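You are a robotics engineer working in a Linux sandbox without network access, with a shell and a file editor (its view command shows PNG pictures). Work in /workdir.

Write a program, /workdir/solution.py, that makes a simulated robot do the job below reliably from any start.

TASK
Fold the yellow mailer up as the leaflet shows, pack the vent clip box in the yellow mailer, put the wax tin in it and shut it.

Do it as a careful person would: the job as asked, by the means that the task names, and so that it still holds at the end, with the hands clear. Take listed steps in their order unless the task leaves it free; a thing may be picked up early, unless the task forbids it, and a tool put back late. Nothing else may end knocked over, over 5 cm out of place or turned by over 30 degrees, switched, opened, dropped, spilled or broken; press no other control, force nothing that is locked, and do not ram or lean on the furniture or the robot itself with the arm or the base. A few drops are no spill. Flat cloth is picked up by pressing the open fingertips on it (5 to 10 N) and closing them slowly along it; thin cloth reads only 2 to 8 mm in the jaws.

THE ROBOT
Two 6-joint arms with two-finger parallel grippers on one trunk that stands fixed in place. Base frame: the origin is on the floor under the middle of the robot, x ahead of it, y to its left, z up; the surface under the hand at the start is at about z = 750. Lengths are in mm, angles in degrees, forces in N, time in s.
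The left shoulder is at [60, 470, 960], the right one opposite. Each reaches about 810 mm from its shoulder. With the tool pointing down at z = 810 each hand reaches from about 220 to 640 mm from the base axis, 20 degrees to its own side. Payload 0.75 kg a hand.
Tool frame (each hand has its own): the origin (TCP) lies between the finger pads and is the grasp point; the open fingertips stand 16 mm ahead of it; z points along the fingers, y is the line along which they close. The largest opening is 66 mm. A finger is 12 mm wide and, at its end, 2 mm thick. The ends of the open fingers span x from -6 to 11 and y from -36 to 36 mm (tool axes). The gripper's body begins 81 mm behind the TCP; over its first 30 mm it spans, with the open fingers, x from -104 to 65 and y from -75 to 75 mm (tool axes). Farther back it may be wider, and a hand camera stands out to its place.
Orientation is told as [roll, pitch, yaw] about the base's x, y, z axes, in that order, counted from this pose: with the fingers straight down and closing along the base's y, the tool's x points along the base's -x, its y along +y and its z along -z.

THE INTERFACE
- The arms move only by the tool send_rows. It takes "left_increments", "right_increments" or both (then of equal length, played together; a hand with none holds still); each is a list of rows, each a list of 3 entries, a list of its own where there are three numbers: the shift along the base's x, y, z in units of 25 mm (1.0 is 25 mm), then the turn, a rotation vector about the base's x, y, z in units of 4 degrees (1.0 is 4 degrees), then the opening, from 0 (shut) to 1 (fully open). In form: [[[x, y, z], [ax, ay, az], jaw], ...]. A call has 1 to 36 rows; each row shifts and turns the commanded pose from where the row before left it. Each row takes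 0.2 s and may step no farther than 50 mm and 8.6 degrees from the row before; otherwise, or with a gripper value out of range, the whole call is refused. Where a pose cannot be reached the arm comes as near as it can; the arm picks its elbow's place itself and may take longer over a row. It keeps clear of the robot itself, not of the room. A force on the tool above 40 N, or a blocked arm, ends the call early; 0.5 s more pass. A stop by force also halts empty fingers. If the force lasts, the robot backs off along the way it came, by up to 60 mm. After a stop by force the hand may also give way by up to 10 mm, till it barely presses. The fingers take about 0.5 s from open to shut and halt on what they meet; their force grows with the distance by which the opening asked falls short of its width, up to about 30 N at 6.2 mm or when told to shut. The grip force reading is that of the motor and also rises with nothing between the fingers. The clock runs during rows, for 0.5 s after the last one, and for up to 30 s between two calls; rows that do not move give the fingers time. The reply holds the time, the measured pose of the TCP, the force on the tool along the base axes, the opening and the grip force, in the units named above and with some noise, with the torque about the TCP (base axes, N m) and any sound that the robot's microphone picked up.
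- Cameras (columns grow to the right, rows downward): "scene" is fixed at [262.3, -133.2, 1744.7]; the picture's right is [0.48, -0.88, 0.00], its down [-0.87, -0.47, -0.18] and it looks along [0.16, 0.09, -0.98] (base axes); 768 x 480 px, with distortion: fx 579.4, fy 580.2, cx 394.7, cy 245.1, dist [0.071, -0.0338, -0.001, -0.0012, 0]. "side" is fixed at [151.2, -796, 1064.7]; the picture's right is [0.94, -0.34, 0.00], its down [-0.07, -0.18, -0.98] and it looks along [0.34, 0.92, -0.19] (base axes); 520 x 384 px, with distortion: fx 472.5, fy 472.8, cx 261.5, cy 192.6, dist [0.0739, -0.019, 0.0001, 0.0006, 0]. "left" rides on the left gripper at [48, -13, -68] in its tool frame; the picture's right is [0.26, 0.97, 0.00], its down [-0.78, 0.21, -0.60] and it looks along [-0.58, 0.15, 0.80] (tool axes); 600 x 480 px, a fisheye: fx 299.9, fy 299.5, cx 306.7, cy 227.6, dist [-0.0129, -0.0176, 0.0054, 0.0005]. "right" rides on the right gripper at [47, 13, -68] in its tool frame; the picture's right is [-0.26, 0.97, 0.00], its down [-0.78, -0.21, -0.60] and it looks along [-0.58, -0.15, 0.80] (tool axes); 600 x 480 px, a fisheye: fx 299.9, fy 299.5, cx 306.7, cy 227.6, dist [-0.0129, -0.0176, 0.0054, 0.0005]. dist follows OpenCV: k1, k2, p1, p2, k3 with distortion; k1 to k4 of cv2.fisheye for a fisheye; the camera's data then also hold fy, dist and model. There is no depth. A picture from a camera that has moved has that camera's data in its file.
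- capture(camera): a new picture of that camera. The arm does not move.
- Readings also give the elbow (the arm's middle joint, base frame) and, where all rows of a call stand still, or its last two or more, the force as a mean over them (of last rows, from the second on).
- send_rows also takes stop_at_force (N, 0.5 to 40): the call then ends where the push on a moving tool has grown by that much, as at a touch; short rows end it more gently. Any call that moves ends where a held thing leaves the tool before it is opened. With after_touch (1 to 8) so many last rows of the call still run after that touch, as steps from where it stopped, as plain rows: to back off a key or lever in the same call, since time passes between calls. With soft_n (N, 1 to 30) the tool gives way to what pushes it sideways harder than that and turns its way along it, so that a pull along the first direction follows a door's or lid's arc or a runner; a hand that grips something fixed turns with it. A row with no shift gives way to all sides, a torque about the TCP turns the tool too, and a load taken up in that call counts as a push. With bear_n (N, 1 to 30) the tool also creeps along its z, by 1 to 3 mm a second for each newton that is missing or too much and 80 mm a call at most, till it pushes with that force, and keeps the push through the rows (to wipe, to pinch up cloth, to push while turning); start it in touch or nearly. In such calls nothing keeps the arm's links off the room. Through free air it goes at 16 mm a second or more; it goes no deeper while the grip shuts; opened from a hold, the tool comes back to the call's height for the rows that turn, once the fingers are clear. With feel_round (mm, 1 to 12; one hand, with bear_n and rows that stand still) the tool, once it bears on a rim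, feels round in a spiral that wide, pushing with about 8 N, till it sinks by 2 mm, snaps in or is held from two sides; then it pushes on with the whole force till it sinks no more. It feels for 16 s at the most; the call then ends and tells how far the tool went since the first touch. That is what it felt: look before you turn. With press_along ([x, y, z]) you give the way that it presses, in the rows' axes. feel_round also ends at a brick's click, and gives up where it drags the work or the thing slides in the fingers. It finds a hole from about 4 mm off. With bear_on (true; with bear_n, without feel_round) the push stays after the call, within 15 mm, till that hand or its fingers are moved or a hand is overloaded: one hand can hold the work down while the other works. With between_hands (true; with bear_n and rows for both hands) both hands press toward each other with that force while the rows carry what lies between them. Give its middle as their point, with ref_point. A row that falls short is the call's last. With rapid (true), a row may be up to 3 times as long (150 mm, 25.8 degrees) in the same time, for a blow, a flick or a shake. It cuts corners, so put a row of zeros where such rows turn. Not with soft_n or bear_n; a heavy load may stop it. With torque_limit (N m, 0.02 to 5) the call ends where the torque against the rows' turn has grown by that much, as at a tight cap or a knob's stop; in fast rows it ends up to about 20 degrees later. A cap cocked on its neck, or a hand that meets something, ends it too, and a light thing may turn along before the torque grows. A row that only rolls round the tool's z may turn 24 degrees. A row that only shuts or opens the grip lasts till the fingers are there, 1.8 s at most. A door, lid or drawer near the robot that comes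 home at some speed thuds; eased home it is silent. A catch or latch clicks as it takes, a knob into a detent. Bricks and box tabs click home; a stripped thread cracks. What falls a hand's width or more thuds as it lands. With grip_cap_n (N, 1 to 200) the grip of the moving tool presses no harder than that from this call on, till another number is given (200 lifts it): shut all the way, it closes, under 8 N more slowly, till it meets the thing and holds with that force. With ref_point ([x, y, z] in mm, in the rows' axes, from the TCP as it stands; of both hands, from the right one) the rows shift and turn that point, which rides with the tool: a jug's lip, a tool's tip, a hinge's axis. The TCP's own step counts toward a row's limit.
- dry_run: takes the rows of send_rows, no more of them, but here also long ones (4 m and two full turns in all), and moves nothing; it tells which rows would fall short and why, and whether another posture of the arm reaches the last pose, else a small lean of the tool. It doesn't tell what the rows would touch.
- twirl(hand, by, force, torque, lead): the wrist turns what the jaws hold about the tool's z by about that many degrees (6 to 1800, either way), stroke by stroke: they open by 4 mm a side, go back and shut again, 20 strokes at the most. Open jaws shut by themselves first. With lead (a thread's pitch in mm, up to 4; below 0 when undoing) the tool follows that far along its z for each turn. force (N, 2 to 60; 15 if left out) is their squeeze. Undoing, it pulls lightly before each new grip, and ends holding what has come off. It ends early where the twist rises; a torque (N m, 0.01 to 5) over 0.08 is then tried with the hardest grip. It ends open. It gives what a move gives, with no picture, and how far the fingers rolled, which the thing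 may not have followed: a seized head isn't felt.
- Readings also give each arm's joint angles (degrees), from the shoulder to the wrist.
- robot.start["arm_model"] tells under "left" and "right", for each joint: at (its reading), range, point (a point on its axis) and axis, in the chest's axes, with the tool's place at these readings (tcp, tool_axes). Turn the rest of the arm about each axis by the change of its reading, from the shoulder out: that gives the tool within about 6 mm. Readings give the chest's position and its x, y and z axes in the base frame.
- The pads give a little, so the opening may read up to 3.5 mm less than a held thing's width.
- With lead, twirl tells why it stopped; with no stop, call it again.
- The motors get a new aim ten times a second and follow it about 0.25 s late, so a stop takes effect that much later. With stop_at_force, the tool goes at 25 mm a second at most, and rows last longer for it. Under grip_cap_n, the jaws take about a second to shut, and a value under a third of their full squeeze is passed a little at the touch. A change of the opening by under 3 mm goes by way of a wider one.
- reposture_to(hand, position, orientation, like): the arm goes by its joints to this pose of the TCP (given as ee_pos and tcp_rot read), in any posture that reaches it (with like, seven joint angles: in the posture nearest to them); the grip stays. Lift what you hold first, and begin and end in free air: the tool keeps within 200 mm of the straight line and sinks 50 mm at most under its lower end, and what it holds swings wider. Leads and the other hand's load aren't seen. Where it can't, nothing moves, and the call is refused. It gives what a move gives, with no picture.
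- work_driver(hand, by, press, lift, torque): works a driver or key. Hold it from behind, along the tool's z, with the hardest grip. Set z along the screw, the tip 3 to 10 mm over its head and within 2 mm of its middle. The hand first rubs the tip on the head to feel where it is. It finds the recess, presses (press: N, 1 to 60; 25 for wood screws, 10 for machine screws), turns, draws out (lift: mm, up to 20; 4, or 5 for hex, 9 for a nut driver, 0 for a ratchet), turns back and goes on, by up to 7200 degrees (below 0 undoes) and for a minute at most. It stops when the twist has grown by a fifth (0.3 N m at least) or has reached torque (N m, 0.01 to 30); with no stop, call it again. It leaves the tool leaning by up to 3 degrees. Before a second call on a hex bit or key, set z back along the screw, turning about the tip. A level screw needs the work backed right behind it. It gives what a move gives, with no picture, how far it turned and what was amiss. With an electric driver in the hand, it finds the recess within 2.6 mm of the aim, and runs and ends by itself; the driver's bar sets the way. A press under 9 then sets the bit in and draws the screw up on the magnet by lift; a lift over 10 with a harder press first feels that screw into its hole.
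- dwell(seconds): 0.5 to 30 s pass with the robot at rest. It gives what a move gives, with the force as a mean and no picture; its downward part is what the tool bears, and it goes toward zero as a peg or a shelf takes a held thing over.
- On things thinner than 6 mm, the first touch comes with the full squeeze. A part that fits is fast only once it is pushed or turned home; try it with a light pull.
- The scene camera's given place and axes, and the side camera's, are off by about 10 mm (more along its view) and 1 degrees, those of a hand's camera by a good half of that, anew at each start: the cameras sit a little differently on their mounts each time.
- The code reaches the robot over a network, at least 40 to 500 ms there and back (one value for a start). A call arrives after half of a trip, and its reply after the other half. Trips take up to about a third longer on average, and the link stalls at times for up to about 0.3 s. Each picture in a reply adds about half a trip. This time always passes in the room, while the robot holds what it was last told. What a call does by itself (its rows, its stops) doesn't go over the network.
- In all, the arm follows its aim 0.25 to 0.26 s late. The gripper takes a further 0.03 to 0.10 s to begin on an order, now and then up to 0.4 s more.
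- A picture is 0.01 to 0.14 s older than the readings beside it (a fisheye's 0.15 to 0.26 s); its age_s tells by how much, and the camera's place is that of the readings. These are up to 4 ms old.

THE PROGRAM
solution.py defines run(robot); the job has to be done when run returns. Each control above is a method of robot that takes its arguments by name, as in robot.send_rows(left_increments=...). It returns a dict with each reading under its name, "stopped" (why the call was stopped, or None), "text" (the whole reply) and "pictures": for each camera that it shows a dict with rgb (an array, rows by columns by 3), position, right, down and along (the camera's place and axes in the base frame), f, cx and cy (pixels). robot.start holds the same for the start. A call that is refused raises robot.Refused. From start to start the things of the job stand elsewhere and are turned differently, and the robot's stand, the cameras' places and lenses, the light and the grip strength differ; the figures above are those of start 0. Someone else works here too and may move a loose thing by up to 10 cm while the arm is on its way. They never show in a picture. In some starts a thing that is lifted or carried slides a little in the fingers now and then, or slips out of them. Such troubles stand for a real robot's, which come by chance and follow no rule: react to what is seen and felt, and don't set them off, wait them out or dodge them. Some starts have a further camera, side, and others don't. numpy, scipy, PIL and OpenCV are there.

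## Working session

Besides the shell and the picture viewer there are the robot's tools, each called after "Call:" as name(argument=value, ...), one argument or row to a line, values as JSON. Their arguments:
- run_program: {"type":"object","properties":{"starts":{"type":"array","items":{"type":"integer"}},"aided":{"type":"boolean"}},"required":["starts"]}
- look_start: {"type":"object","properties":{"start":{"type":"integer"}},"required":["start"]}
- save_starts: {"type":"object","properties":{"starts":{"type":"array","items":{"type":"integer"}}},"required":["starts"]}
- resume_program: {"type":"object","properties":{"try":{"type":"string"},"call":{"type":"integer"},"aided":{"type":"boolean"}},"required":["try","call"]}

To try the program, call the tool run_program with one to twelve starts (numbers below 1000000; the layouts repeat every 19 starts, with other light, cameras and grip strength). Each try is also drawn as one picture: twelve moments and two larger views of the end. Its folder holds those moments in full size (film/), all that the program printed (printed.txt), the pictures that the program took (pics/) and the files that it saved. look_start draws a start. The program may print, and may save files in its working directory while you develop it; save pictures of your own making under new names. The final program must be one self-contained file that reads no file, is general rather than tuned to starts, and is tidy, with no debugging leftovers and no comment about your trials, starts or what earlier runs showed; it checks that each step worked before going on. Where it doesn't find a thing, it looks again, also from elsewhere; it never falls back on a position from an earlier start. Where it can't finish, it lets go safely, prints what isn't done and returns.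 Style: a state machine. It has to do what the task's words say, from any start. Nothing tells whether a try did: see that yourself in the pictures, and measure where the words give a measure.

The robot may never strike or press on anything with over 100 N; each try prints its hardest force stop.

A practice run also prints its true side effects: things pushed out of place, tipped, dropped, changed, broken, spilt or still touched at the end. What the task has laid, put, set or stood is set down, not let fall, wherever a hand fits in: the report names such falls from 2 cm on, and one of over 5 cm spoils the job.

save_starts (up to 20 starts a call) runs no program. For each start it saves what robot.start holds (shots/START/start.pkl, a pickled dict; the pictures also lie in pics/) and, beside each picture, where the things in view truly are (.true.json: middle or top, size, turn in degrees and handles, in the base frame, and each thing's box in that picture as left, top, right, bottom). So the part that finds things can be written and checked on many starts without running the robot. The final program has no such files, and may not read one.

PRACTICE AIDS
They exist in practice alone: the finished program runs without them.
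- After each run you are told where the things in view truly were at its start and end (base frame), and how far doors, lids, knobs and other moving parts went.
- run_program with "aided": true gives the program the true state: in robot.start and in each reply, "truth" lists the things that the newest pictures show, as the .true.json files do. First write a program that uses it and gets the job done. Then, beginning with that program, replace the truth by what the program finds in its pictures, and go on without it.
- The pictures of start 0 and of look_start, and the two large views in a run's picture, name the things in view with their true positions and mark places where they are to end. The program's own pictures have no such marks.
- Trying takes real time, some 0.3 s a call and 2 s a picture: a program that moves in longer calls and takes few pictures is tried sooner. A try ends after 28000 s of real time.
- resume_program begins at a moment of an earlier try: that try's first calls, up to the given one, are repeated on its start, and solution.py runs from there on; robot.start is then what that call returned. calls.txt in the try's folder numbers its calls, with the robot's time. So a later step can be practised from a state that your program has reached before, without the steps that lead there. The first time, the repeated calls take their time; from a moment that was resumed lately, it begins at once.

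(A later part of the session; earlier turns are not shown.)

```bash
cd /workdir && ls && wc -l prog/*.py && cat prog/10_geo.py prog/30_model.py
```

```text
avg.npy
b2.py
build.py
cal1.pkl
d1.py
d10.py
d11.py
d12.py
d2.py
d3.py
d4.py
d5.py
d6.py
d7.py
d8.py
d9.py
dev.py
devwrap.py
ed.py
exp1.py
exp10.py
exp11.py
exp12.py
exp13.py
exp14.py
exp15.py
exp16.py
exp17.py
exp18.py
exp19.py
exp2.py
exp20.py
exp21.py
exp22.py
exp23.py
exp24.py
exp25.py
exp26.py
exp27.py
exp28.py
exp3.py
exp4.py
exp5.py
exp6.py
exp7.py
exp8.py
exp9.py
fake.py
forces.py
geom.py
k1.py
k10.py
k11.py
k2.py
k3.py
k4.py
k5.py
k6.py
k7.py
k8.py
k9.py
l1.py
l2.py
l3.py
l4.py
last.sh
lg.sh
low.pkl
pg.py
pics
post.py
prog
runs
shots
show.py
sm.py
solution.py
src
start0
t1.py
t10.py
t11.py
t12.py
t2.py
t3.py
t4.py
t5.py
t6.py
t7.py
t8.py
t9.py
  116 prog/10_geo.py
   80 prog/20_kin.py
   78 prog/30_model.py
  205 prog/40_calib.py
  197 prog/45_track.py
   97 prog/47_things.py
  198 prog/50_motion.py
  156 prog/60_poses.py
  133 prog/70_bench.py
  340 prog/72_folds.py
  138 prog/74_carry.py
  242 prog/80_job.py
 1980 total
import math
import re
from collections import Counter

import cv2
import numpy as np
from scipy.optimize import least_squares
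from scipy.spatial import ConvexHull
from scipy.spatial.transform import Rotation as Rot

HANDS = ('left', 'right')
SIDE = {'left': 1.0, 'right': -1.0}
X, Y, Z = np.eye(3)
DOWN = np.diag([-1.0, 1.0, -1.0])
TIP = 16.0


def unit(v):
    v = np.asarray(v, float)
    return v / np.linalg.norm(v)


def turn(axis, degrees):
    """Rotation matrix about a unit axis."""
    return cv2.Rodrigues(np.asarray(axis, float) * math.radians(degrees))[0]


def from_rotvec(degrees):
    return cv2.Rodrigues(np.radians(np.asarray(degrees, float)))[0]


def to_rotvec(matrix):
    return Rot.from_matrix(matrix).as_rotvec(degrees=True)


def pose(rotation=None, position=(0, 0, 0)):
    t = np.eye(4)
    if rotation is not None:
        t[:3, :3] = rotation
    t[:3, 3] = position
    return t


def inverse(t):
    return pose(t[:3, :3].T, -t[:3, :3].T @ t[:3, 3])


def apply(t, points):
    return np.asarray(points, float) @ t[:3, :3].T + t[:3, 3]


def about(point, axis, degrees):
    """The motion that turns about the line through point along axis."""
    r = turn(axis, degrees)
    point = np.asarray(point, float)
    return pose(r, point - r @ point)


def from_rpy(rpy):
    return Rot.from_euler('xyz', rpy, degrees=True).as_matrix() @ DOWN


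def to_rpy(rotation):
    return Rot.from_matrix(rotation @ DOWN).as_euler('xyz', degrees=True)


def reading_pose(reply, hand):
    return pose(from_rpy(reply[hand + '_tcp_rot']), reply[hand + '_ee_pos'])


class Lens:
    """Maps between rays in a camera's frame (right, down, along) and pixels."""

    def __init__(self, picture):
        self.f = np.array([picture['f'], picture.get('fy', picture['f'])], float)
        self.c = np.array([picture['cx'], picture['cy']], float)
        self.fisheye = picture.get('model') == 'fisheye'
        self.dist = np.array(picture.get('dist', np.zeros(5)), float)

    def project(self, points):
        p = np.asarray(points, float)
        k = self.dist
        if self.fisheye:
            r = np.maximum(np.hypot(p[..., 0], p[..., 1]), 1e-9)
            th = np.arctan2(r, p[..., 2])
            t2 = np.minimum(th * th, 2.4)
            scale = th * (1 + t2 * (k[0] + t2 * (k[1] + t2 * (k[2] + t2 * k[3])))) / r
            return p[..., :2] * scale[..., None] * self.f + self.c
        z = np.maximum(p[..., 2], 1e-3)
        x, y = p[..., 0] / z, p[..., 1] / z
        r2 = np.minimum(x * x + y * y, 1.5)
        g = 1 + r2 * (k[0] + r2 * (k[1] + r2 * k[4]))
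        xd = x * g + 2 * k[2] * x * y + k[3] * (r2 + 2 * x * x)
        yd = y * g + k[2] * (r2 + 2 * y * y) + 2 * k[3] * x * y
        return np.stack([xd, yd], -1) * self.f + self.c

    def rays(self, pixels):
        d = (np.asarray(pixels, float) - self.c) / self.f
        k = self.dist
        if self.fisheye:
            rd = np.maximum(np.linalg.norm(d, axis=-1), 1e-9)
            th = rd.copy()
            for _ in range(8):
                t2 = th * th
                th = rd / (1 + t2 * (k[0] + t2 * (k[1] + t2 * (k[2] + t2 * k[3]))))
            return np.concatenate([d * (np.sin(th) / rd)[..., None], np.cos(th)[..., None]], -1)
        p = np.concatenate([d, np.ones(d.shape[:-1] + (1,))], -1)
        for _ in range(8):
            p[..., :2] += d - (self.project(p) - self.c) / self.f
        return p / np.linalg.norm(p, axis=-1, keepdims=True)


def camera_pose(picture):
    axes = np.array([picture['right'], picture['down'], picture['along']], float).T
    u, _, vt = np.linalg.svd(axes)
    return pose(u @ vt, picture['position'])


# ---------------------------------------------------------------- the mailer as hinged panels

TABLE, CARD = 750.0, 3.0
HALF_DEPTH, HALF_WIDTH, WALL = 46.5, 93.2, 59.2
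EAR_HINGE, WING_HINGE = 90.0, 82.0
LID_HINGE, TUCK_HINGE = HALF_DEPTH + WALL, 195.4
TOP_HINGE, INNER_HINGE = 152.3, 159.1


def mirrored(half):
    """A whole outline from its left half."""
    return list(half) + [(u, -v) for u, v in reversed(half)]


def make_panels():
    """For each panel: its parent, a point of its crease, the crease's axis and the outline, all in the flat blank."""
    panels = {
        'floor': (None, (0, 0), Z, mirrored([(-HALF_DEPTH, HALF_WIDTH), (HALF_DEPTH, HALF_WIDTH)])),
        'front': ('floor', (-HALF_DEPTH, 0), Y,
                  mirrored([(-95, 2), (-100, 8.8), (-105.1, 10), (-105.1, EAR_HINGE), (-HALF_DEPTH, EAR_HINGE)])),
        'back': ('floor', (HALF_DEPTH, 0), -Y, mirrored([(HALF_DEPTH, EAR_HINGE), (LID_HINGE, EAR_HINGE)])),
        'lid': ('back', (LID_HINGE, 0), -Y, mirrored([(LID_HINGE, WING_HINGE), (TUCK_HINGE, WING_HINGE)])),
        'tuck': ('lid', (TUCK_HINGE, 0), -Y,
                 mirrored([(TUCK_HINGE, 76.7), (234, 76.7), (242, 74.6), (247.4, 69), (249.4, 61)]))}
    ear = [(50.5, EAR_HINGE), (50.5, 128.7), (54, 132), (87.7, 132), (103, 107.5), (103.5, EAR_HINGE)]
    for hand, s in SIDE.items():
        for name, parent, crease, outline in (
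                ('front ear', 'front', EAR_HINGE, [(-u, v) for u, v in ear]),
                ('back ear', 'back', EAR_HINGE, ear),
                ('outer', 'floor', HALF_WIDTH,
                 [(-47.7, HALF_WIDTH), (-47.7, TOP_HINGE), (47.7, TOP_HINGE), (47.7, HALF_WIDTH)]),
                ('top', hand + ' outer', TOP_HINGE,
                 [(-44, TOP_HINGE), (-43.7, INNER_HINGE), (43.7, INNER_HINGE), (44, TOP_HINGE)]),
                ('inner', hand + ' top', INNER_HINGE,
                 [(-43.7, INNER_HINGE), (-41, 216.2), (41, 216.2), (43.7, INNER_HINGE)]),
                ('wing', 'lid', WING_HINGE, [(109.4, WING_HINGE), (112.3, 93.6), (118.9, 105.1), (134, 121.5),
                                             (146.8, 132), (171.7, 132), (188.9, WING_HINGE)])):
            panels[hand + ' ' + name] = (parent, (0, s * crease), s * X, [(u, s * v) for u, v in outline])
    return {name: (parent, np.r_[point, CARD / 2], axis, np.array(outline, float))
            for name, (parent, point, axis, outline) in panels.items()}


PANELS = make_panels()
CREASES = [name for name in PANELS if name != 'floor']


def panel_poses(angles):
    """For each panel, the motion from its place in the flat blank to its place at these crease angles."""
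    poses = {'floor': np.eye(4)}
    for name in CREASES:
        parent, point, axis, _ = PANELS[name]
        poses[name] = poses[parent] @ about(point, axis, angles.get(name, 0.0))
    return poses


def flat_pose(x, y, yaw):
    """A frame on the table; the mailer's lies under the middle of its floor, with u away from the robot."""
    return pose(turn(Z, yaw), (x, y, TABLE))


def flat_place(frame):
    return np.array([frame[0, 3], frame[1, 3], math.degrees(math.atan2(frame[1, 0], frame[0, 0]))])


BORDERS = {name: ConvexHull(panel[3]).equations for name, panel in PANELS.items()}


def outside(name, points):
    """How far points of the flat blank lie outside a panel (below zero inside)."""
    return (points[..., :2] @ BORDERS[name][:, :2].T + BORDERS[name][:, 2]).max(-1)


def card_distance(points, angles):
    """The distance from points in the mailer's frame to the nearest card."""
    local = {name: apply(inverse(t), points) for name, t in panel_poses(angles).items()}
    return np.min([np.hypot(np.maximum(outside(name, p), 0), p[..., 2] - CARD / 2) for name, p in local.items()], 0)
```

```bash
cd /workdir && cat prog/50_motion.py prog/60_poses.py
```

```text
# ---------------------------------------------------------------- moving the arms

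FULL_GAP = 66.0
NO_PUSH = (0, 0, 0)
MIRROR = np.diag([1.0, -1.0, 1.0, 1.0])
SAG = np.array([0, 0.148, 0.125, 0.5, 0.45, 0.3])          # degrees per N m of weight
PLAY = np.array([0.15, 0.19, 0.15, 0.14, 0.17, 0.08])      # degrees a joint trails by friction
PLAY_BY_LOAD = np.array([0, 0.078, 0.07, 0.1, 0.2, 0])
STIFFNESS = np.array([1.5, 4.6, 4.0, 0.5, 1.5, 0.5])       # N m per degree


class Trouble(Exception):
    """A step could not be done."""


class Refusal(Trouble):
    """The robot would not make a move."""


class Arm:
    """One arm: its true pose from the readings, and commands that make up for sag and friction."""

    def __init__(self, hand, reply):
        self.hand = hand
        self.side = SIDE[hand]
        self.bias = np.zeros(6)
        self.mount = NOMINAL_MOUNT[hand]
        self.gap = FULL_GAP
        self.read(reply)
        self.reset()

    def read(self, reply):
        near = np.delete(np.array(reply[self.hand + '_joint angles'], float), 2)
        self.q = solve_joints(self.hand, reading_pose(reply, self.hand), near)
        self.width = reply[self.hand + '_width']
        self.grip = reply[self.hand + '_grasp_force']
        self.force = np.array(reply[self.hand + '_ft_force'], float)

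    def reset(self):
        self.goal = self.q.copy()
        self.trail = np.zeros(6)
        self.push = np.zeros(3)
        self.sent = self.command(self.q, self.trail, self.push)

    @property
    def tool(self):
        return tool_pose(self.hand, self.q + self.bias)

    @property
    def aim(self):
        return tool_pose(self.hand, self.goal + self.bias)

    @property
    def lag(self):
        return np.linalg.norm(self.tool[:3, 3] - self.aim[:3, 3])

    @property
    def camera(self):
        return self.tool @ self.mount

    def command(self, q, trail, push):
        weight = weight_torques(self.hand, q)
        torque = jacobian(self.hand, q)[:3].T @ push * (0.18 / math.pi)
        return q + SAG * weight + trail * (PLAY + PLAY_BY_LOAD * np.abs(weight)) + torque / STIFFNESS

    def rows(self, steps, free):
        """Rows for steps of (true pose, gap in mm, push in N)."""
        rows = []
        last = self.q if free else self.goal
        before = tool_pose(self.hand, self.sent)
        for target, self.gap, self.push in steps:
            self.goal = solve_joints(self.hand, target, self.goal + self.bias) - self.bias
            self.trail = np.clip(self.trail + (self.goal - last) / 0.12, -1, 1)
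            last = self.goal
            self.sent = self.command(self.goal, self.trail, self.push)
            after = tool_pose(self.hand, self.sent)
            rows.append([((after[:3, 3] - before[:3, 3]) / 25).tolist(),
                         (to_rotvec(after[:3, :3] @ before[:3, :3].T) / 4).tolist(),
                         float(np.clip(self.gap / FULL_GAP, 0, 1))])
            before = after
        return rows

    def learn(self):
        """After a move through free air, what is left of the error is put down to the command."""
        self.sent = self.sent + 0.7 * (self.q - self.goal)


class Path:
    """Steps for one arm, one for each row, built up from where the arm was last sent.

    With a frame, poses and pushes are given in it, written for the right hand and mirrored for the left.
    """

    def __init__(self, arm, frame=None):
        self.arm = arm
        self.flip = MIRROR if frame is not None and arm.side > 0 else np.eye(4)
        self.frame = np.eye(4) if frame is None else frame @ self.flip
        self.end, self.gap, self.push = arm.aim, arm.gap, arm.push
        self.steps = []

    @property
    def here(self):
        return inverse(self.frame) @ self.end @ self.flip

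    @property
    def reached(self):
        return inverse(self.frame) @ self.arm.tool @ self.flip

    def to(self, target=None, gap=None, push=None, speed=25.0, rows=1):
        target = self.end if target is None else self.frame @ target @ self.flip
        gap = self.gap if gap is None else gap
        push = self.push if push is None else self.frame[:3, :3] @ np.asarray(push, float)
        length = np.linalg.norm(target[:3, 3] - self.end[:3, 3])
        angle = np.linalg.norm(to_rotvec(target[:3, :3] @ self.end[:3, :3].T))
        count = max(rows, math.ceil(length / speed), math.ceil(angle / min(5.5, 1.0 + speed / 2)))
        for k in range(1, count + 1):
            t = k / count
            self.steps.append((between(self.end, target, t), self.gap + (gap - self.gap) * t,
                               self.push + (push - self.push) * t))
        self.end, self.gap, self.push = target, gap, push
        return self

    def swing(self, target, gap=None):
        """Go to a pose joint by joint, so that the wrist turns the way that its range allows."""
        hand = self.arm.hand
        first, last = usual_joints(hand, self.end), usual_joints(hand, self.frame @ target @ self.flip)
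        poses = [tool_pose(hand, q) for q in np.linspace(first, last, int(np.abs(last - first).max() / 5) + 2)[1:]]
        return self.through([inverse(self.frame) @ p @ self.flip for p in poses], gap=gap, push=NO_PUSH, speed=30)

    def by(self, shift, **options):
        return self.to(pose(None, shift) @ self.here, **options)

    def through(self, targets, **options):
        for target in targets:
            self.to(target, **options)
        return self

    def wait(self, rows):
        self.steps += [(self.end, self.gap, self.push)] * rows
        return self


class Body:
    """The robot's two arms and its cameras."""

    def __init__(self, robot):
        self.robot = robot
        self.arms = {hand: Arm(hand, robot.start) for hand in HANDS}
        self.heard = ''

    def read(self, reply):
        self.heard += reply['text']
        for arm in self.arms.values():
            arm.read(reply)

    def send(self, *paths, free=False):
        """Play the paths together. Free paths touch nothing, so their errors can be learnt from."""
        count = max(len(path.steps) for path in paths)
        arms = [path.wait(count - len(path.steps)).arm for path in paths]
        first = 0
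        while first < count:
            before = [dict(vars(arm)) for arm in arms]
            rows = {path.arm.hand + '_increments': path.arm.rows(path.steps[first:first + 36], free and first == 0)
                    for path in paths}
            try:
                reply = self.robot.send_rows(**rows)
            except self.robot.Refused as refusal:
                for arm, state in zip(arms, before):
                    vars(arm).update(state)
                raise Refusal('a move was refused (%s)' % refusal)
            self.read(reply)
            short = max(map(float, re.findall(r'short by ([\d.]+) mm', reply['text'])), default=0.0)
            if reply['stopped'] or short > 6 or max(arm.lag for arm in arms) > (25 if free else 60):
                for arm in arms:
                    arm.reset()
                if 'left the tool' not in (reply['stopped'] or ''):
                    raise Trouble('a move ended early (%s)' % (reply['stopped'] or 'the hand did not get there'))
                first += max(1, int(re.search(r'row (\d+)', reply['stopped']).group(1)))
            else:
                first += 36
        for arm in arms if free else ():
            arm.learn()

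    def move(self, *paths, within=None):
        """Move through free air, and if asked settle to within so many mm."""
        self.send(*(path.wait(1) for path in paths), free=True)
        for _ in range(3 if within else 0):
            late = [path.arm for path in paths if path.arm.lag > within]
            if late:
                self.send(*(Path(arm).wait(2) for arm in late), free=True)

    def dwell(self, seconds):
        self.read(self.robot.dwell(seconds=seconds))

    def picture(self, camera):
        return self.robot.capture(camera=camera)['pictures'][camera]


# ---------------------------------------------------------------- tool poses in the mailer's frame

def sin(degrees):
    return math.sin(math.radians(degrees))


def cos(degrees):
    return math.cos(math.radians(degrees))


def leaning(tilt, toward=0.0):
    """The way from the fingertips to the wrist: tilt off upright, toward 0 = to the right, 90 = away from the robot."""
    return np.array([sin(tilt) * sin(toward), -sin(tilt) * cos(toward), cos(tilt)])


def tip_at(point, shaft, camera_side, y=0.0):
    """The right hand's pose with the point y of the line between its fingertips at this place."""
    return pose(facing(-np.asarray(shaft, float), camera_side), point) @ pose(None, (-FINGER_X, -y, -TIP))


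def pressing(u, v, z, tilt, toward):
    """Both fingertips level at height z, the hand leaning outward."""
    shaft = leaning(tilt, toward)
    return tip_at((u, v, z + 5 * sin(tilt)), shaft, shaft * (1, 1, 0))


def slanted(back, out):
    """The way from the fingertips to the wrist, leaning by these angles toward the robot and outward."""
    return unit((-math.tan(math.radians(back)), -math.tan(math.radians(out)), 1))


def on_front(angle, r, v, off=2.0):
    """A point r up the front wall and off outside its middle plane."""
    return np.array([-HALF_DEPTH - r * cos(angle) - off * sin(angle), v, CARD / 2 + r * sin(angle) - off * cos(angle)])


def lifted(local, height):
    return pose(None, (0, 0, height)) @ local


def on_back(angle, r, v, off=2.0):
    return on_front(angle, r, v, off) * (-1, 1, 1)


def poking(point, tilt, toward, roll=0.0, y=0.0):
    """The fingertips at this point, the hand leaning outward with its camera underneath, then rolled."""
    shaft = leaning(tilt, toward)
    return tip_at(point, shaft, turn(shaft, roll) @ leaning(90, toward), y)


def hooking(point, back, out):
    """The near finger's tip at this point, the open hand closing along the mailer's depth."""
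    return tip_at(point, slanted(back, out), -Y, FULL_GAP / 2)


def backed(local, distance):
    """A tool pose drawn back along its fingers."""
    return local @ pose(None, (0, 0, -distance))


def behind(panel, angles, u, v, off=2.0):
    """The point that lies off mm behind a panel's middle plane, at (u, v) of the flat blank."""
    return apply(panel_poses(angles)[panel], (u, v, CARD / 2 - off))


def inward(panel, angles):
    """The way in which a panel is pushed to fold it."""
    return panel_poses(angles)[panel][:3, 2]


def crease_force(angle, rest, length, r):
    """The force (N) that holds a crease of this length at this angle, r mm from it."""
    return min(angle - rest, 0.5 * angle) * length * 0.022 / r


def pinching(angle):
    """The front wall, standing at this angle, between the fingers."""
    return tip_at(on_front(angle, 30, -35, 0), turn(Y, angle - 90) @ leaning(18, 0), -Y)


def on_ears(wall, ear):
    """Pose and gap with which the fingers lie across the top edges of both ears."""
    u, v, z = behind('right back ear', {'back': wall, 'right back ear': ear}, HALF_DEPTH + 46.2, -EAR_HINGE - 34, 0)
    return poking((0, v, z), 66, 0) @ pose(None, (-8, 0, 15)), 2 * (u - 7.5)


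def astride(z, v=-89, out=0):
    """A side wall between the fingers."""
    return tip_at((12 - z / 2, v, z), slanted(29, out), -X)


def on_lid(back=88):
    """The upright lid between the fingers, which reach down past the tuck."""
    return tip_at(behind('lid', {'back': back}, LID_HINGE + 72, -22, 0), turn(Y, 90 - back) @ leaning(25, 0), -Y)


def at_wing(angle, toward, gap, back=88, e=32):
    """The near fingertip behind a lid wing; the far finger passes behind the lid."""
    angles = {'back': back, 'right wing': angle}
    point = behind('right wing', angles, LID_HINGE + 50, -WING_HINGE - e, 2.2)
    return poking(point, 66, toward, 0, gap / 2 + 0.7)


def with_tuck(lid, tuck):
    """The tuck between the fingers, which came down on it when it stood upright."""
    upright = tip_at(behind('tuck', {'back': 88}, TUCK_HINGE + 14, -22, 0), turn(Y, 2) @ leaning(22, 0), -Y)
    return panel_poses({'back': 88, 'lid': lid, 'tuck': tuck})['tuck'] @ inverse(panel_poses({'back': 88})['tuck']) @ upright


def on_tuck(lid, tuck):
    """A point on the tuck's outside."""
    return behind('tuck', {'back': 90, 'lid': lid, 'tuck': tuck}, TUCK_HINGE + 19, -18, 2.0)


def on_top(lid, s=19, off=2.0):
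    """A point on the lid's outside, s mm from the tuck's crease."""
    return behind('lid', {'back': 90, 'lid': lid}, TUCK_HINGE - s, -18, off)


def lid_hand(point, lean, y):
    """The hand above the lid, closing along the mailer's depth and leaning toward the robot."""
    return tip_at(point, turn(Y, -lean) @ leaning(14 - min(lean, 10) / 3, 0), -Y, y)


def on_corner(lid, tuck):
    """Pose and gap with the near fingertip on the tuck and the far one on the lid."""
    near, far = on_tuck(lid, tuck), on_top(lid)
    line = far - near
    return lid_hand((near + far) / 2, math.degrees(math.atan2(line[2], line[0])), 0), np.linalg.norm(line)


def packing(place, height):
    """The fingertips at this height over a place (x, y, yaw), the hand leaning back from the way that yaw points."""
    along = turn(Z, place[2]) @ X
    return tip_at((place[0], place[1], height), Z * cos(17) - along * sin(17), along)


def moved(shift, local):
    return pose(None, shift) @ local


def hand_balls(arm, gap):
    """Balls (x, y, z, radius in the tool's frame) that together fill the hand."""
    balls = [(0, 0, -125, 36), (0, 0, -175, 36), (-81, 0, -106, 33), (54, -13 * arm.side, -79, 19)]
    for side in (1, -1):
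        balls += [(FINGER_X, side * (gap / 2 + 1 + back / 4), TIP - back, 4 + back / 4) for back in (0, 10, 22, 40, 62)]
        balls += [(x, side * y, -92, 16) for x in (-10, 10) for y in (20, 42, 62)]
    return np.array(balls, float)


REST = poking((-10, -215, 150), 48, -15)
ON_FLAP = pressing(0, -162, 2, 36, 0)
UNDER_FLAP = tip_at((-12, -202, 9), slanted(-5, 45), -X)
GATE = packing((-35, -225, 0), 100)
```

```bash
cd /workdir && cat prog/70_bench.py prog/80_job.py
```

```text
# ---------------------------------------------------------------- knowing where things are

class Bench:
    """The robot at its table: what it knows of the mailer and the things, and its ways of looking."""

    def __init__(self, robot):
        self.body = Body(robot)
        self.left, self.right = self.arms = tuple(self.body.arms[hand] for hand in HANDS)
        self.frame = self.home = self.scene = self.table = None
        self.angles = dict.fromkeys(CREASES, 0.0)
        self.slack = {}         # creases that may have sprung since the last look, and by about how much
        self.locked = ()        # walls that the sides hold upright
        self.holding = {}       # for each hand that holds the mailer: how it holds it
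        self.carried = None     # the thing in a hand, that hand's arm, and the pose in which it took the thing

    def path(self, arm):
        return Path(arm, self.frame)

    def other(self, arm):
        return self.left if arm is self.right else self.right

    def park(self, x=290, y=340):
        self.body.move(*(Path(arm).swing(pose(DOWN, (x, y * arm.side, 1050)), gap=FULL_GAP) for arm in self.arms))

    def rest(self, *arms, shift=(0, 0, 0)):
        """Take hands to where they wait beside the mailer and look at it."""
        self.body.move(*(Path(arm, self.home).swing(moved(shift, REST), gap=FULL_GAP) for arm in arms))

    def find_blank(self):
        """The flat blank's rough place, and the scene picture with its camera's pose in the blank's frame."""
        for x, y in ((290, 340), (250, 480), (330, 430)):
            self.park(x, y)
            picture = self.body.picture('scene')
            place, score = search_blank(picture, camera_pose(picture))
            camera, edges = fit_blank(picture, inverse(flat_pose(*place)) @ camera_pose(picture))
            if score > 0.8 and edges:
                return place, picture, camera
        raise Trouble('the flat mailer is not seen')

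    def calibrate(self):
        """Measure the arms' and cameras' errors against the flat blank."""
        place, scene_picture, scene = self.find_blank()
        above = flat_pose(place[0], np.clip(place[1], -70, 70), place[2] / 2)
        views, mounts = [], {}
        for arm in self.arms:
            shots = []
            for at, along, camera_side in (((20, -70, 150), (0, 0.2, -1), (-1, 0, 0)),
                                           ((30, -60, 90), (0.3, 0.7, -1), (-1, 0, 0)),
                                           ((-10, -40, 80), (0.1, 0.5, -1), (-0.3, -1, 0)),
                                           ((-20, -90, 80), (0.1, -0.1, -1), (-0.5, -1, 0)),
                                           ((0, -70, 90), (0.6, 0.3, -1), (-1, -0.3, 0))):
                self.body.move(Path(arm, above).to(pose(facing(along, camera_side), at)).wait(1))
                shots.append((self.body.picture(arm.hand), arm.width, arm.q))
            self.body.move(Path(arm).to(pose(DOWN, (290, 340 * arm.side, 1000))))
            mounts[arm.hand], share = fit_fingers([shot[:2] for shot in shots], NOMINAL_MOUNT[arm.hand])
            for picture, _, q in shots:
                seen, edges = fit_blank(picture, inverse(flat_pose(*place)) @ tool_pose(arm.hand, q) @ mounts[arm.hand])
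                if edges:
                    views.append((arm.hand, q, seen))
            if share < 0.6 or sum(view[0] == arm.hand for view in views) < 3:
                raise Trouble('the %s camera could not be measured' % arm.hand)
        frame, parts, errors = solve_calibration(views, mounts, place)
        self.note('calib', np.abs(errors).max(0), len(views), parts['left'][0], parts['right'][0])
        again = fit_blank(self.body.picture('scene'), scene)[0]
        if np.abs(errors).max() > 5 or np.linalg.norm(apply(again @ inverse(scene), np.zeros(3))) > 1.5:
            raise Trouble('the views of the flat mailer do not agree')
        for arm in self.arms:
            arm.bias, arm.mount = parts[arm.hand]
        self.frame, self.scene = frame, frame @ scene
        self.table = Table(scene_picture, self.scene, frame)
        if self.table.edge is None:
            raise Trouble("the table's edge is not seen")
        self.home = flat_pose(self.table.edge + 95, np.clip(frame[1, 3], -10, 30), 0)

    def expect(self, angles, slack=25):
        """Note where creases should now stand; a wide slack has the next look try their whole range."""
        self.angles.update(angles)
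        self.slack.update(dict.fromkeys(angles, slack))

    def look(self):
        """Measure the mailer's place and its slack creases with the scene camera and both hand cameras."""
        for shift in ((-40, -50, 30), (0, -20, 80), None):
            views = [View(self.body.picture('scene'), self.scene)]
            views += [View(self.body.picture(arm.hand), arm.camera) for arm in self.arms]
            fit = Fit(views, self.frame, self.angles, self.slack).settle()
            if fit.share < 0.65:
                anew = Fit(views, self.frame, self.angles, self.slack)
                anew.search(views[0])
                fit = max(fit, anew.settle(), key=lambda f: f.count)
            self.seen(fit)
            if fit.share > 0.5 and fit.count > 80 and fit.doubt[:2].max() < 2:
                self.frame, self.angles = fit.state(fit.x)
                self.slack = {name: min(slack, 6) for name, slack in self.slack.items()}
                return
            idle = [arm for arm in self.arms if arm.hand not in self.holding]
            if shift is None or not idle:
                raise Trouble('the mailer is not seen as expected')
            self.rest(*idle, shift=shift)

    def spot(self, thing, arm, near, foot=TABLE, reach=120, least=0.65):
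        """A thing's place as a hand's camera sees it near a point, or None."""
        picture = self.body.picture(arm.hand)
        fingers = finger_mask(picture, arm.mount, arm.width)
        place = thing.find(picture, arm.camera, around(near, reach), foot, fingers, least)
        self.spotted(thing, place, arm.hand)
        return place

    def find(self, thing):
        """A thing's place on the table: from above, else with the hands elsewhere, else with their cameras."""
        area = (self.table.edge + 15, 620, -420, 420)
        for x, y in ((None, None), (290, 340), (250, 480)):
            if x:
                self.park(x, y)
            place = thing.find(self.body.picture('scene'), self.scene, area, TABLE)
            self.spotted(thing, place, 'scene')
            if place is not None:
                return place
        for arm in self.arms:
            for x, y in ((330, 260), (450, 260), (300, 120)):
                self.body.move(Path(arm).to(pose(DOWN, (x, y * arm.side, 1030))))
                place = self.spot(thing, arm, (x + 70, y * arm.side), reach=150)
                if place is not None:
                    self.park()
                    return place
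            self.park()
        raise Trouble('the %s is not seen' % thing.name)

    def note(self, *words): pass
    def seen(self, fit): pass
    def spotted(self, thing, place, camera): pass
    def see(self, *a, **k): pass


# ---------------------------------------------------------------- the job as a state machine

# The room on the table that the hands need round the mailer while they fold it.
HAND_ROOM = np.array(mirrored([(-130, 260), (-45, 360), (25, 360), (90, 265), (130, 200), (175, 150), (255, 100)]), float)
STEPS = {'survey': 'finding the mailer', 'make_room': 'making room', 'place_blank': 'placing the blank',
         'lift_front': 'creasing the front wall', 'lift_back': 'creasing the back wall',
         'stand_front': 'standing the front wall up', 'stand_back': 'standing the back wall up',
         'right_ears': 'folding the right ears', 'left_ears': 'folding the left ears',
         'left_side': 'folding the left side', 'right_side': 'folding the right side',
         'pack_box': 'packing the vent clip box', 'pack_tin': 'packing the wax tin',
         'right_wing': 'folding the right wing', 'left_wing': 'folding the left wing',
         'fold_tuck': 'folding the tuck', 'shut_lid': 'shutting the lid', 'retire': 'taking the hands away'}


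class Job(Packer):
    """Each state does a step, checks it and returns the next state, or itself for another try."""
    TRIES = 5

    def __init__(self, robot):
        super().__init__(robot)
        self.state, self.tries, self.upset = 'survey', Counter(), False

    def run(self):
        while self.state != 'done':
            self.tries[self.state] += 1
            if self.tries[self.state] > self.TRIES:
                return self.give_up()
            self.enter()
            try:
                if self.upset:
                    self.recover()
                self.state = getattr(self, self.state)()
            except Trouble as trouble:
                print('While %s: %s.' % (STEPS[self.state], trouble))
                self.upset = True
        print('The mailer is folded, packed and shut.')

    def enter(self): pass

    def get_clear(self):
        """From wherever a step broke off: set down what is carried, let go and take the hands clear."""
        for arm in self.arms:
            arm.reset()
        if self.frame is None:
            return self.park()
        if self.carried:
            self.put_back()
        for arm in sorted(self.arms, key=lambda arm: arm.hand in self.holding):
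            if arm.hand not in self.holding:
                self.back_off(arm)
            self.let_go(arm)

    def recover(self):
        self.get_clear()
        if self.frame is not None:
            self.slack.update({name: 25 for name in self.slack if name not in self.locked})
            self.look()
        self.upset = False

    def give_up(self):
        try:
            self.get_clear()
        except Trouble as trouble:
            print('While letting go: %s.' % trouble)
        names = list(STEPS)
        print('Not done: %s.' % ', '.join(STEPS[name] for name in names[names.index(self.state):]))

    def survey(self):
        self.calibrate()
        return 'make_room'

    def make_room(self):
        """Set the two things aside where the blank or the hands would run into them."""
        table = self.table
        swept = [apply(between(self.frame, self.home, t), np.c_[BLANK, 0 * BLANK[:, 0]]) for t in np.linspace(0, 1, 12)]
        needed = table.covered(swept + [apply(self.home, np.c_[HAND_ROOM, 0 * HAND_ROOM[:, 0]])])
        places = {thing: self.find(thing) for thing in (BOX, TIN)}
        for thing, place in places.items():
            own = table.covered([apply(flat_pose(*place), np.c_[1.4 * thing.outline, 0 * thing.outline[:, 0]])])
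            radius = np.linalg.norm(thing.outline, axis=1).max()
            if table.distance(needed)[tuple(table.cells(place))] < radius:
                room = np.minimum(table.distance(needed) - 10, table.distance(~table.bare & (own == 0)) - 12)
                spots = np.argwhere(room > radius - 6) * table.CELL + (WORKSPACE[0], WORKSPACE[2])
                if not len(spots):
                    raise Trouble('there is no room for the %s' % thing.name)
                best = apply(self.home, (205, 215 * np.sign(place[1]), 0))[:2]
                spot = spots[np.linalg.norm(spots - best, axis=1).argmin()]
                self.note('aside', thing.name, place, spot)
                self.move_aside(thing, place, spot)
                return 'make_room'
        return 'place_blank'

    def misplaced(self):
        return (np.abs(flat_place(inverse(self.home) @ self.frame)) > (2.8, 12, 1.8)).any()

    def place_blank(self):
        self.drag_blank()
        self.look()
        return 'place_blank' if self.misplaced() else 'lift_front'

    def lift_front(self):
        self.hook_front(3 + 2 * self.tries['lift_front'])
        self.rest(self.right)
        self.look()
        if self.angles['front'] > 20:
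            return 'lift_back'
        self.let_go(self.left)
        self.look()
        return 'place_blank' if self.misplaced() else 'lift_front'

    def lift_back(self):
        self.crease_back()
        self.look()
        if self.angles['back'] > 25:
            return 'stand_front'
        self.let_go(self.left)
        return 'lift_back'

    def stand_front(self):
        self.hold_flap(self.left)
        self.bend_front(144 + 2 * self.tries['stand_front'])
        self.rest(self.right)
        self.look()
        return 'stand_back' if self.angles['front'] > 72 else 'stand_front'

    def stand_back(self):
        self.hold_flap(self.left)
        self.bend_back(144 + 2 * self.tries['stand_back'])
        self.rest(self.right)
        self.look()
        return 'right_ears' if self.angles['back'] > 70 else 'stand_back'

    def ears_in(self, arm):
        def standing_out():
            return [wall for wall in ('front', 'back') if self.angles['%s %s ear' % (arm.hand, wall)] < 76]

        self.hold_flap(self.other(arm))
        if arm.hand in self.holding:
            self.let_go(arm)
        if standing_out():
            self.fold_ear(arm, standing_out()[0])
        self.rest(arm)
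        self.look()
        return not standing_out()

    def right_ears(self):
        return 'left_ears' if self.ears_in(self.right) else 'right_ears'

    def left_ears(self):
        return 'left_side' if self.ears_in(self.left) else 'left_ears'

    def side_done(self, arm):
        return abs(self.angles[arm.hand + ' outer'] - 90) < 6 and self.angles[arm.hand + ' top'] + self.angles[arm.hand + ' inner'] > 160

    def left_side(self):
        self.let_go(self.right)
        self.look()
        self.get_under_first(self.left)
        self.look()
        self.clamp_ears(self.right)
        self.look()
        self.note('click', self.roll_side(self.left))
        self.let_go(self.right, self.left)
        self.expect({'right front ear': 85, 'right back ear': 85}, 8)
        self.look()
        if not self.side_done(self.left):
            raise Trouble('the left side did not stay up')
        self.lock(self.left)
        return 'right_side'

    def lock(self, arm):
        for name, angle in (('outer', 90), ('top', 82), ('inner', 98), ('front ear', 90), ('back ear', 90)):
            self.angles[arm.hand + ' ' + name] = angle
            del self.slack[arm.hand + ' ' + name]
        self.slack.update(front=3, back=3)
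        self.locked = ('front', 'back')

    def right_side(self):
        self.get_under_second(self.right)
        self.note('click', self.roll_side(self.right))
        self.let_go(self.right, self.left)
        self.look()
        if not self.side_done(self.right):
            raise Trouble('the right side did not stay up')
        self.lock(self.right)
        return 'pack_box'

    def pack(self, thing):
        place = self.put_in(thing, self.find(thing))
        self.look()
        if place is None:
            return False
        corners = apply(inverse(self.frame) @ flat_pose(*place), np.c_[thing.outline, 0 * thing.outline[:, 0]])
        self.note('packed', self.in_mailer(place))
        return corners[:, 0].min() > -39 and np.abs(corners[:, 1]).max() < 74

    def pack_box(self):
        return 'pack_tin' if self.pack(BOX) else 'pack_box'

    def pack_tin(self):
        return 'right_wing' if self.pack(TIN) else 'pack_tin'

    def wing_in(self, arm):
        self.hold_lid(self.other(arm))
        self.look()
        self.fold_wing(arm)
        self.rest(arm)
        self.look()
        return 80 < self.angles[arm.hand + ' wing'] < 105

    def right_wing(self):
        if not self.wing_in(self.right):
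            return 'right_wing'
        self.let_go(self.left)
        self.look()
        return 'left_wing'

    def left_wing(self):
        return 'fold_tuck' if self.wing_in(self.left) else 'left_wing'

    def fold_tuck(self):
        self.hold_lid(self.right)
        self.crease_tuck(self.right)
        self.rest(self.right)
        self.look()
        return 'shut_lid' if self.angles['tuck'] > 35 else 'fold_tuck'

    def shut_lid(self):
        self.close_lid(self.right)
        self.let_go(self.right)
        self.look()
        return 'retire' if self.angles['lid'] + self.angles['back'] > 174 else 'shut_lid'

    def retire(self):
        self.park()
        return 'done'


def run(robot):
    Job(robot).run()
```

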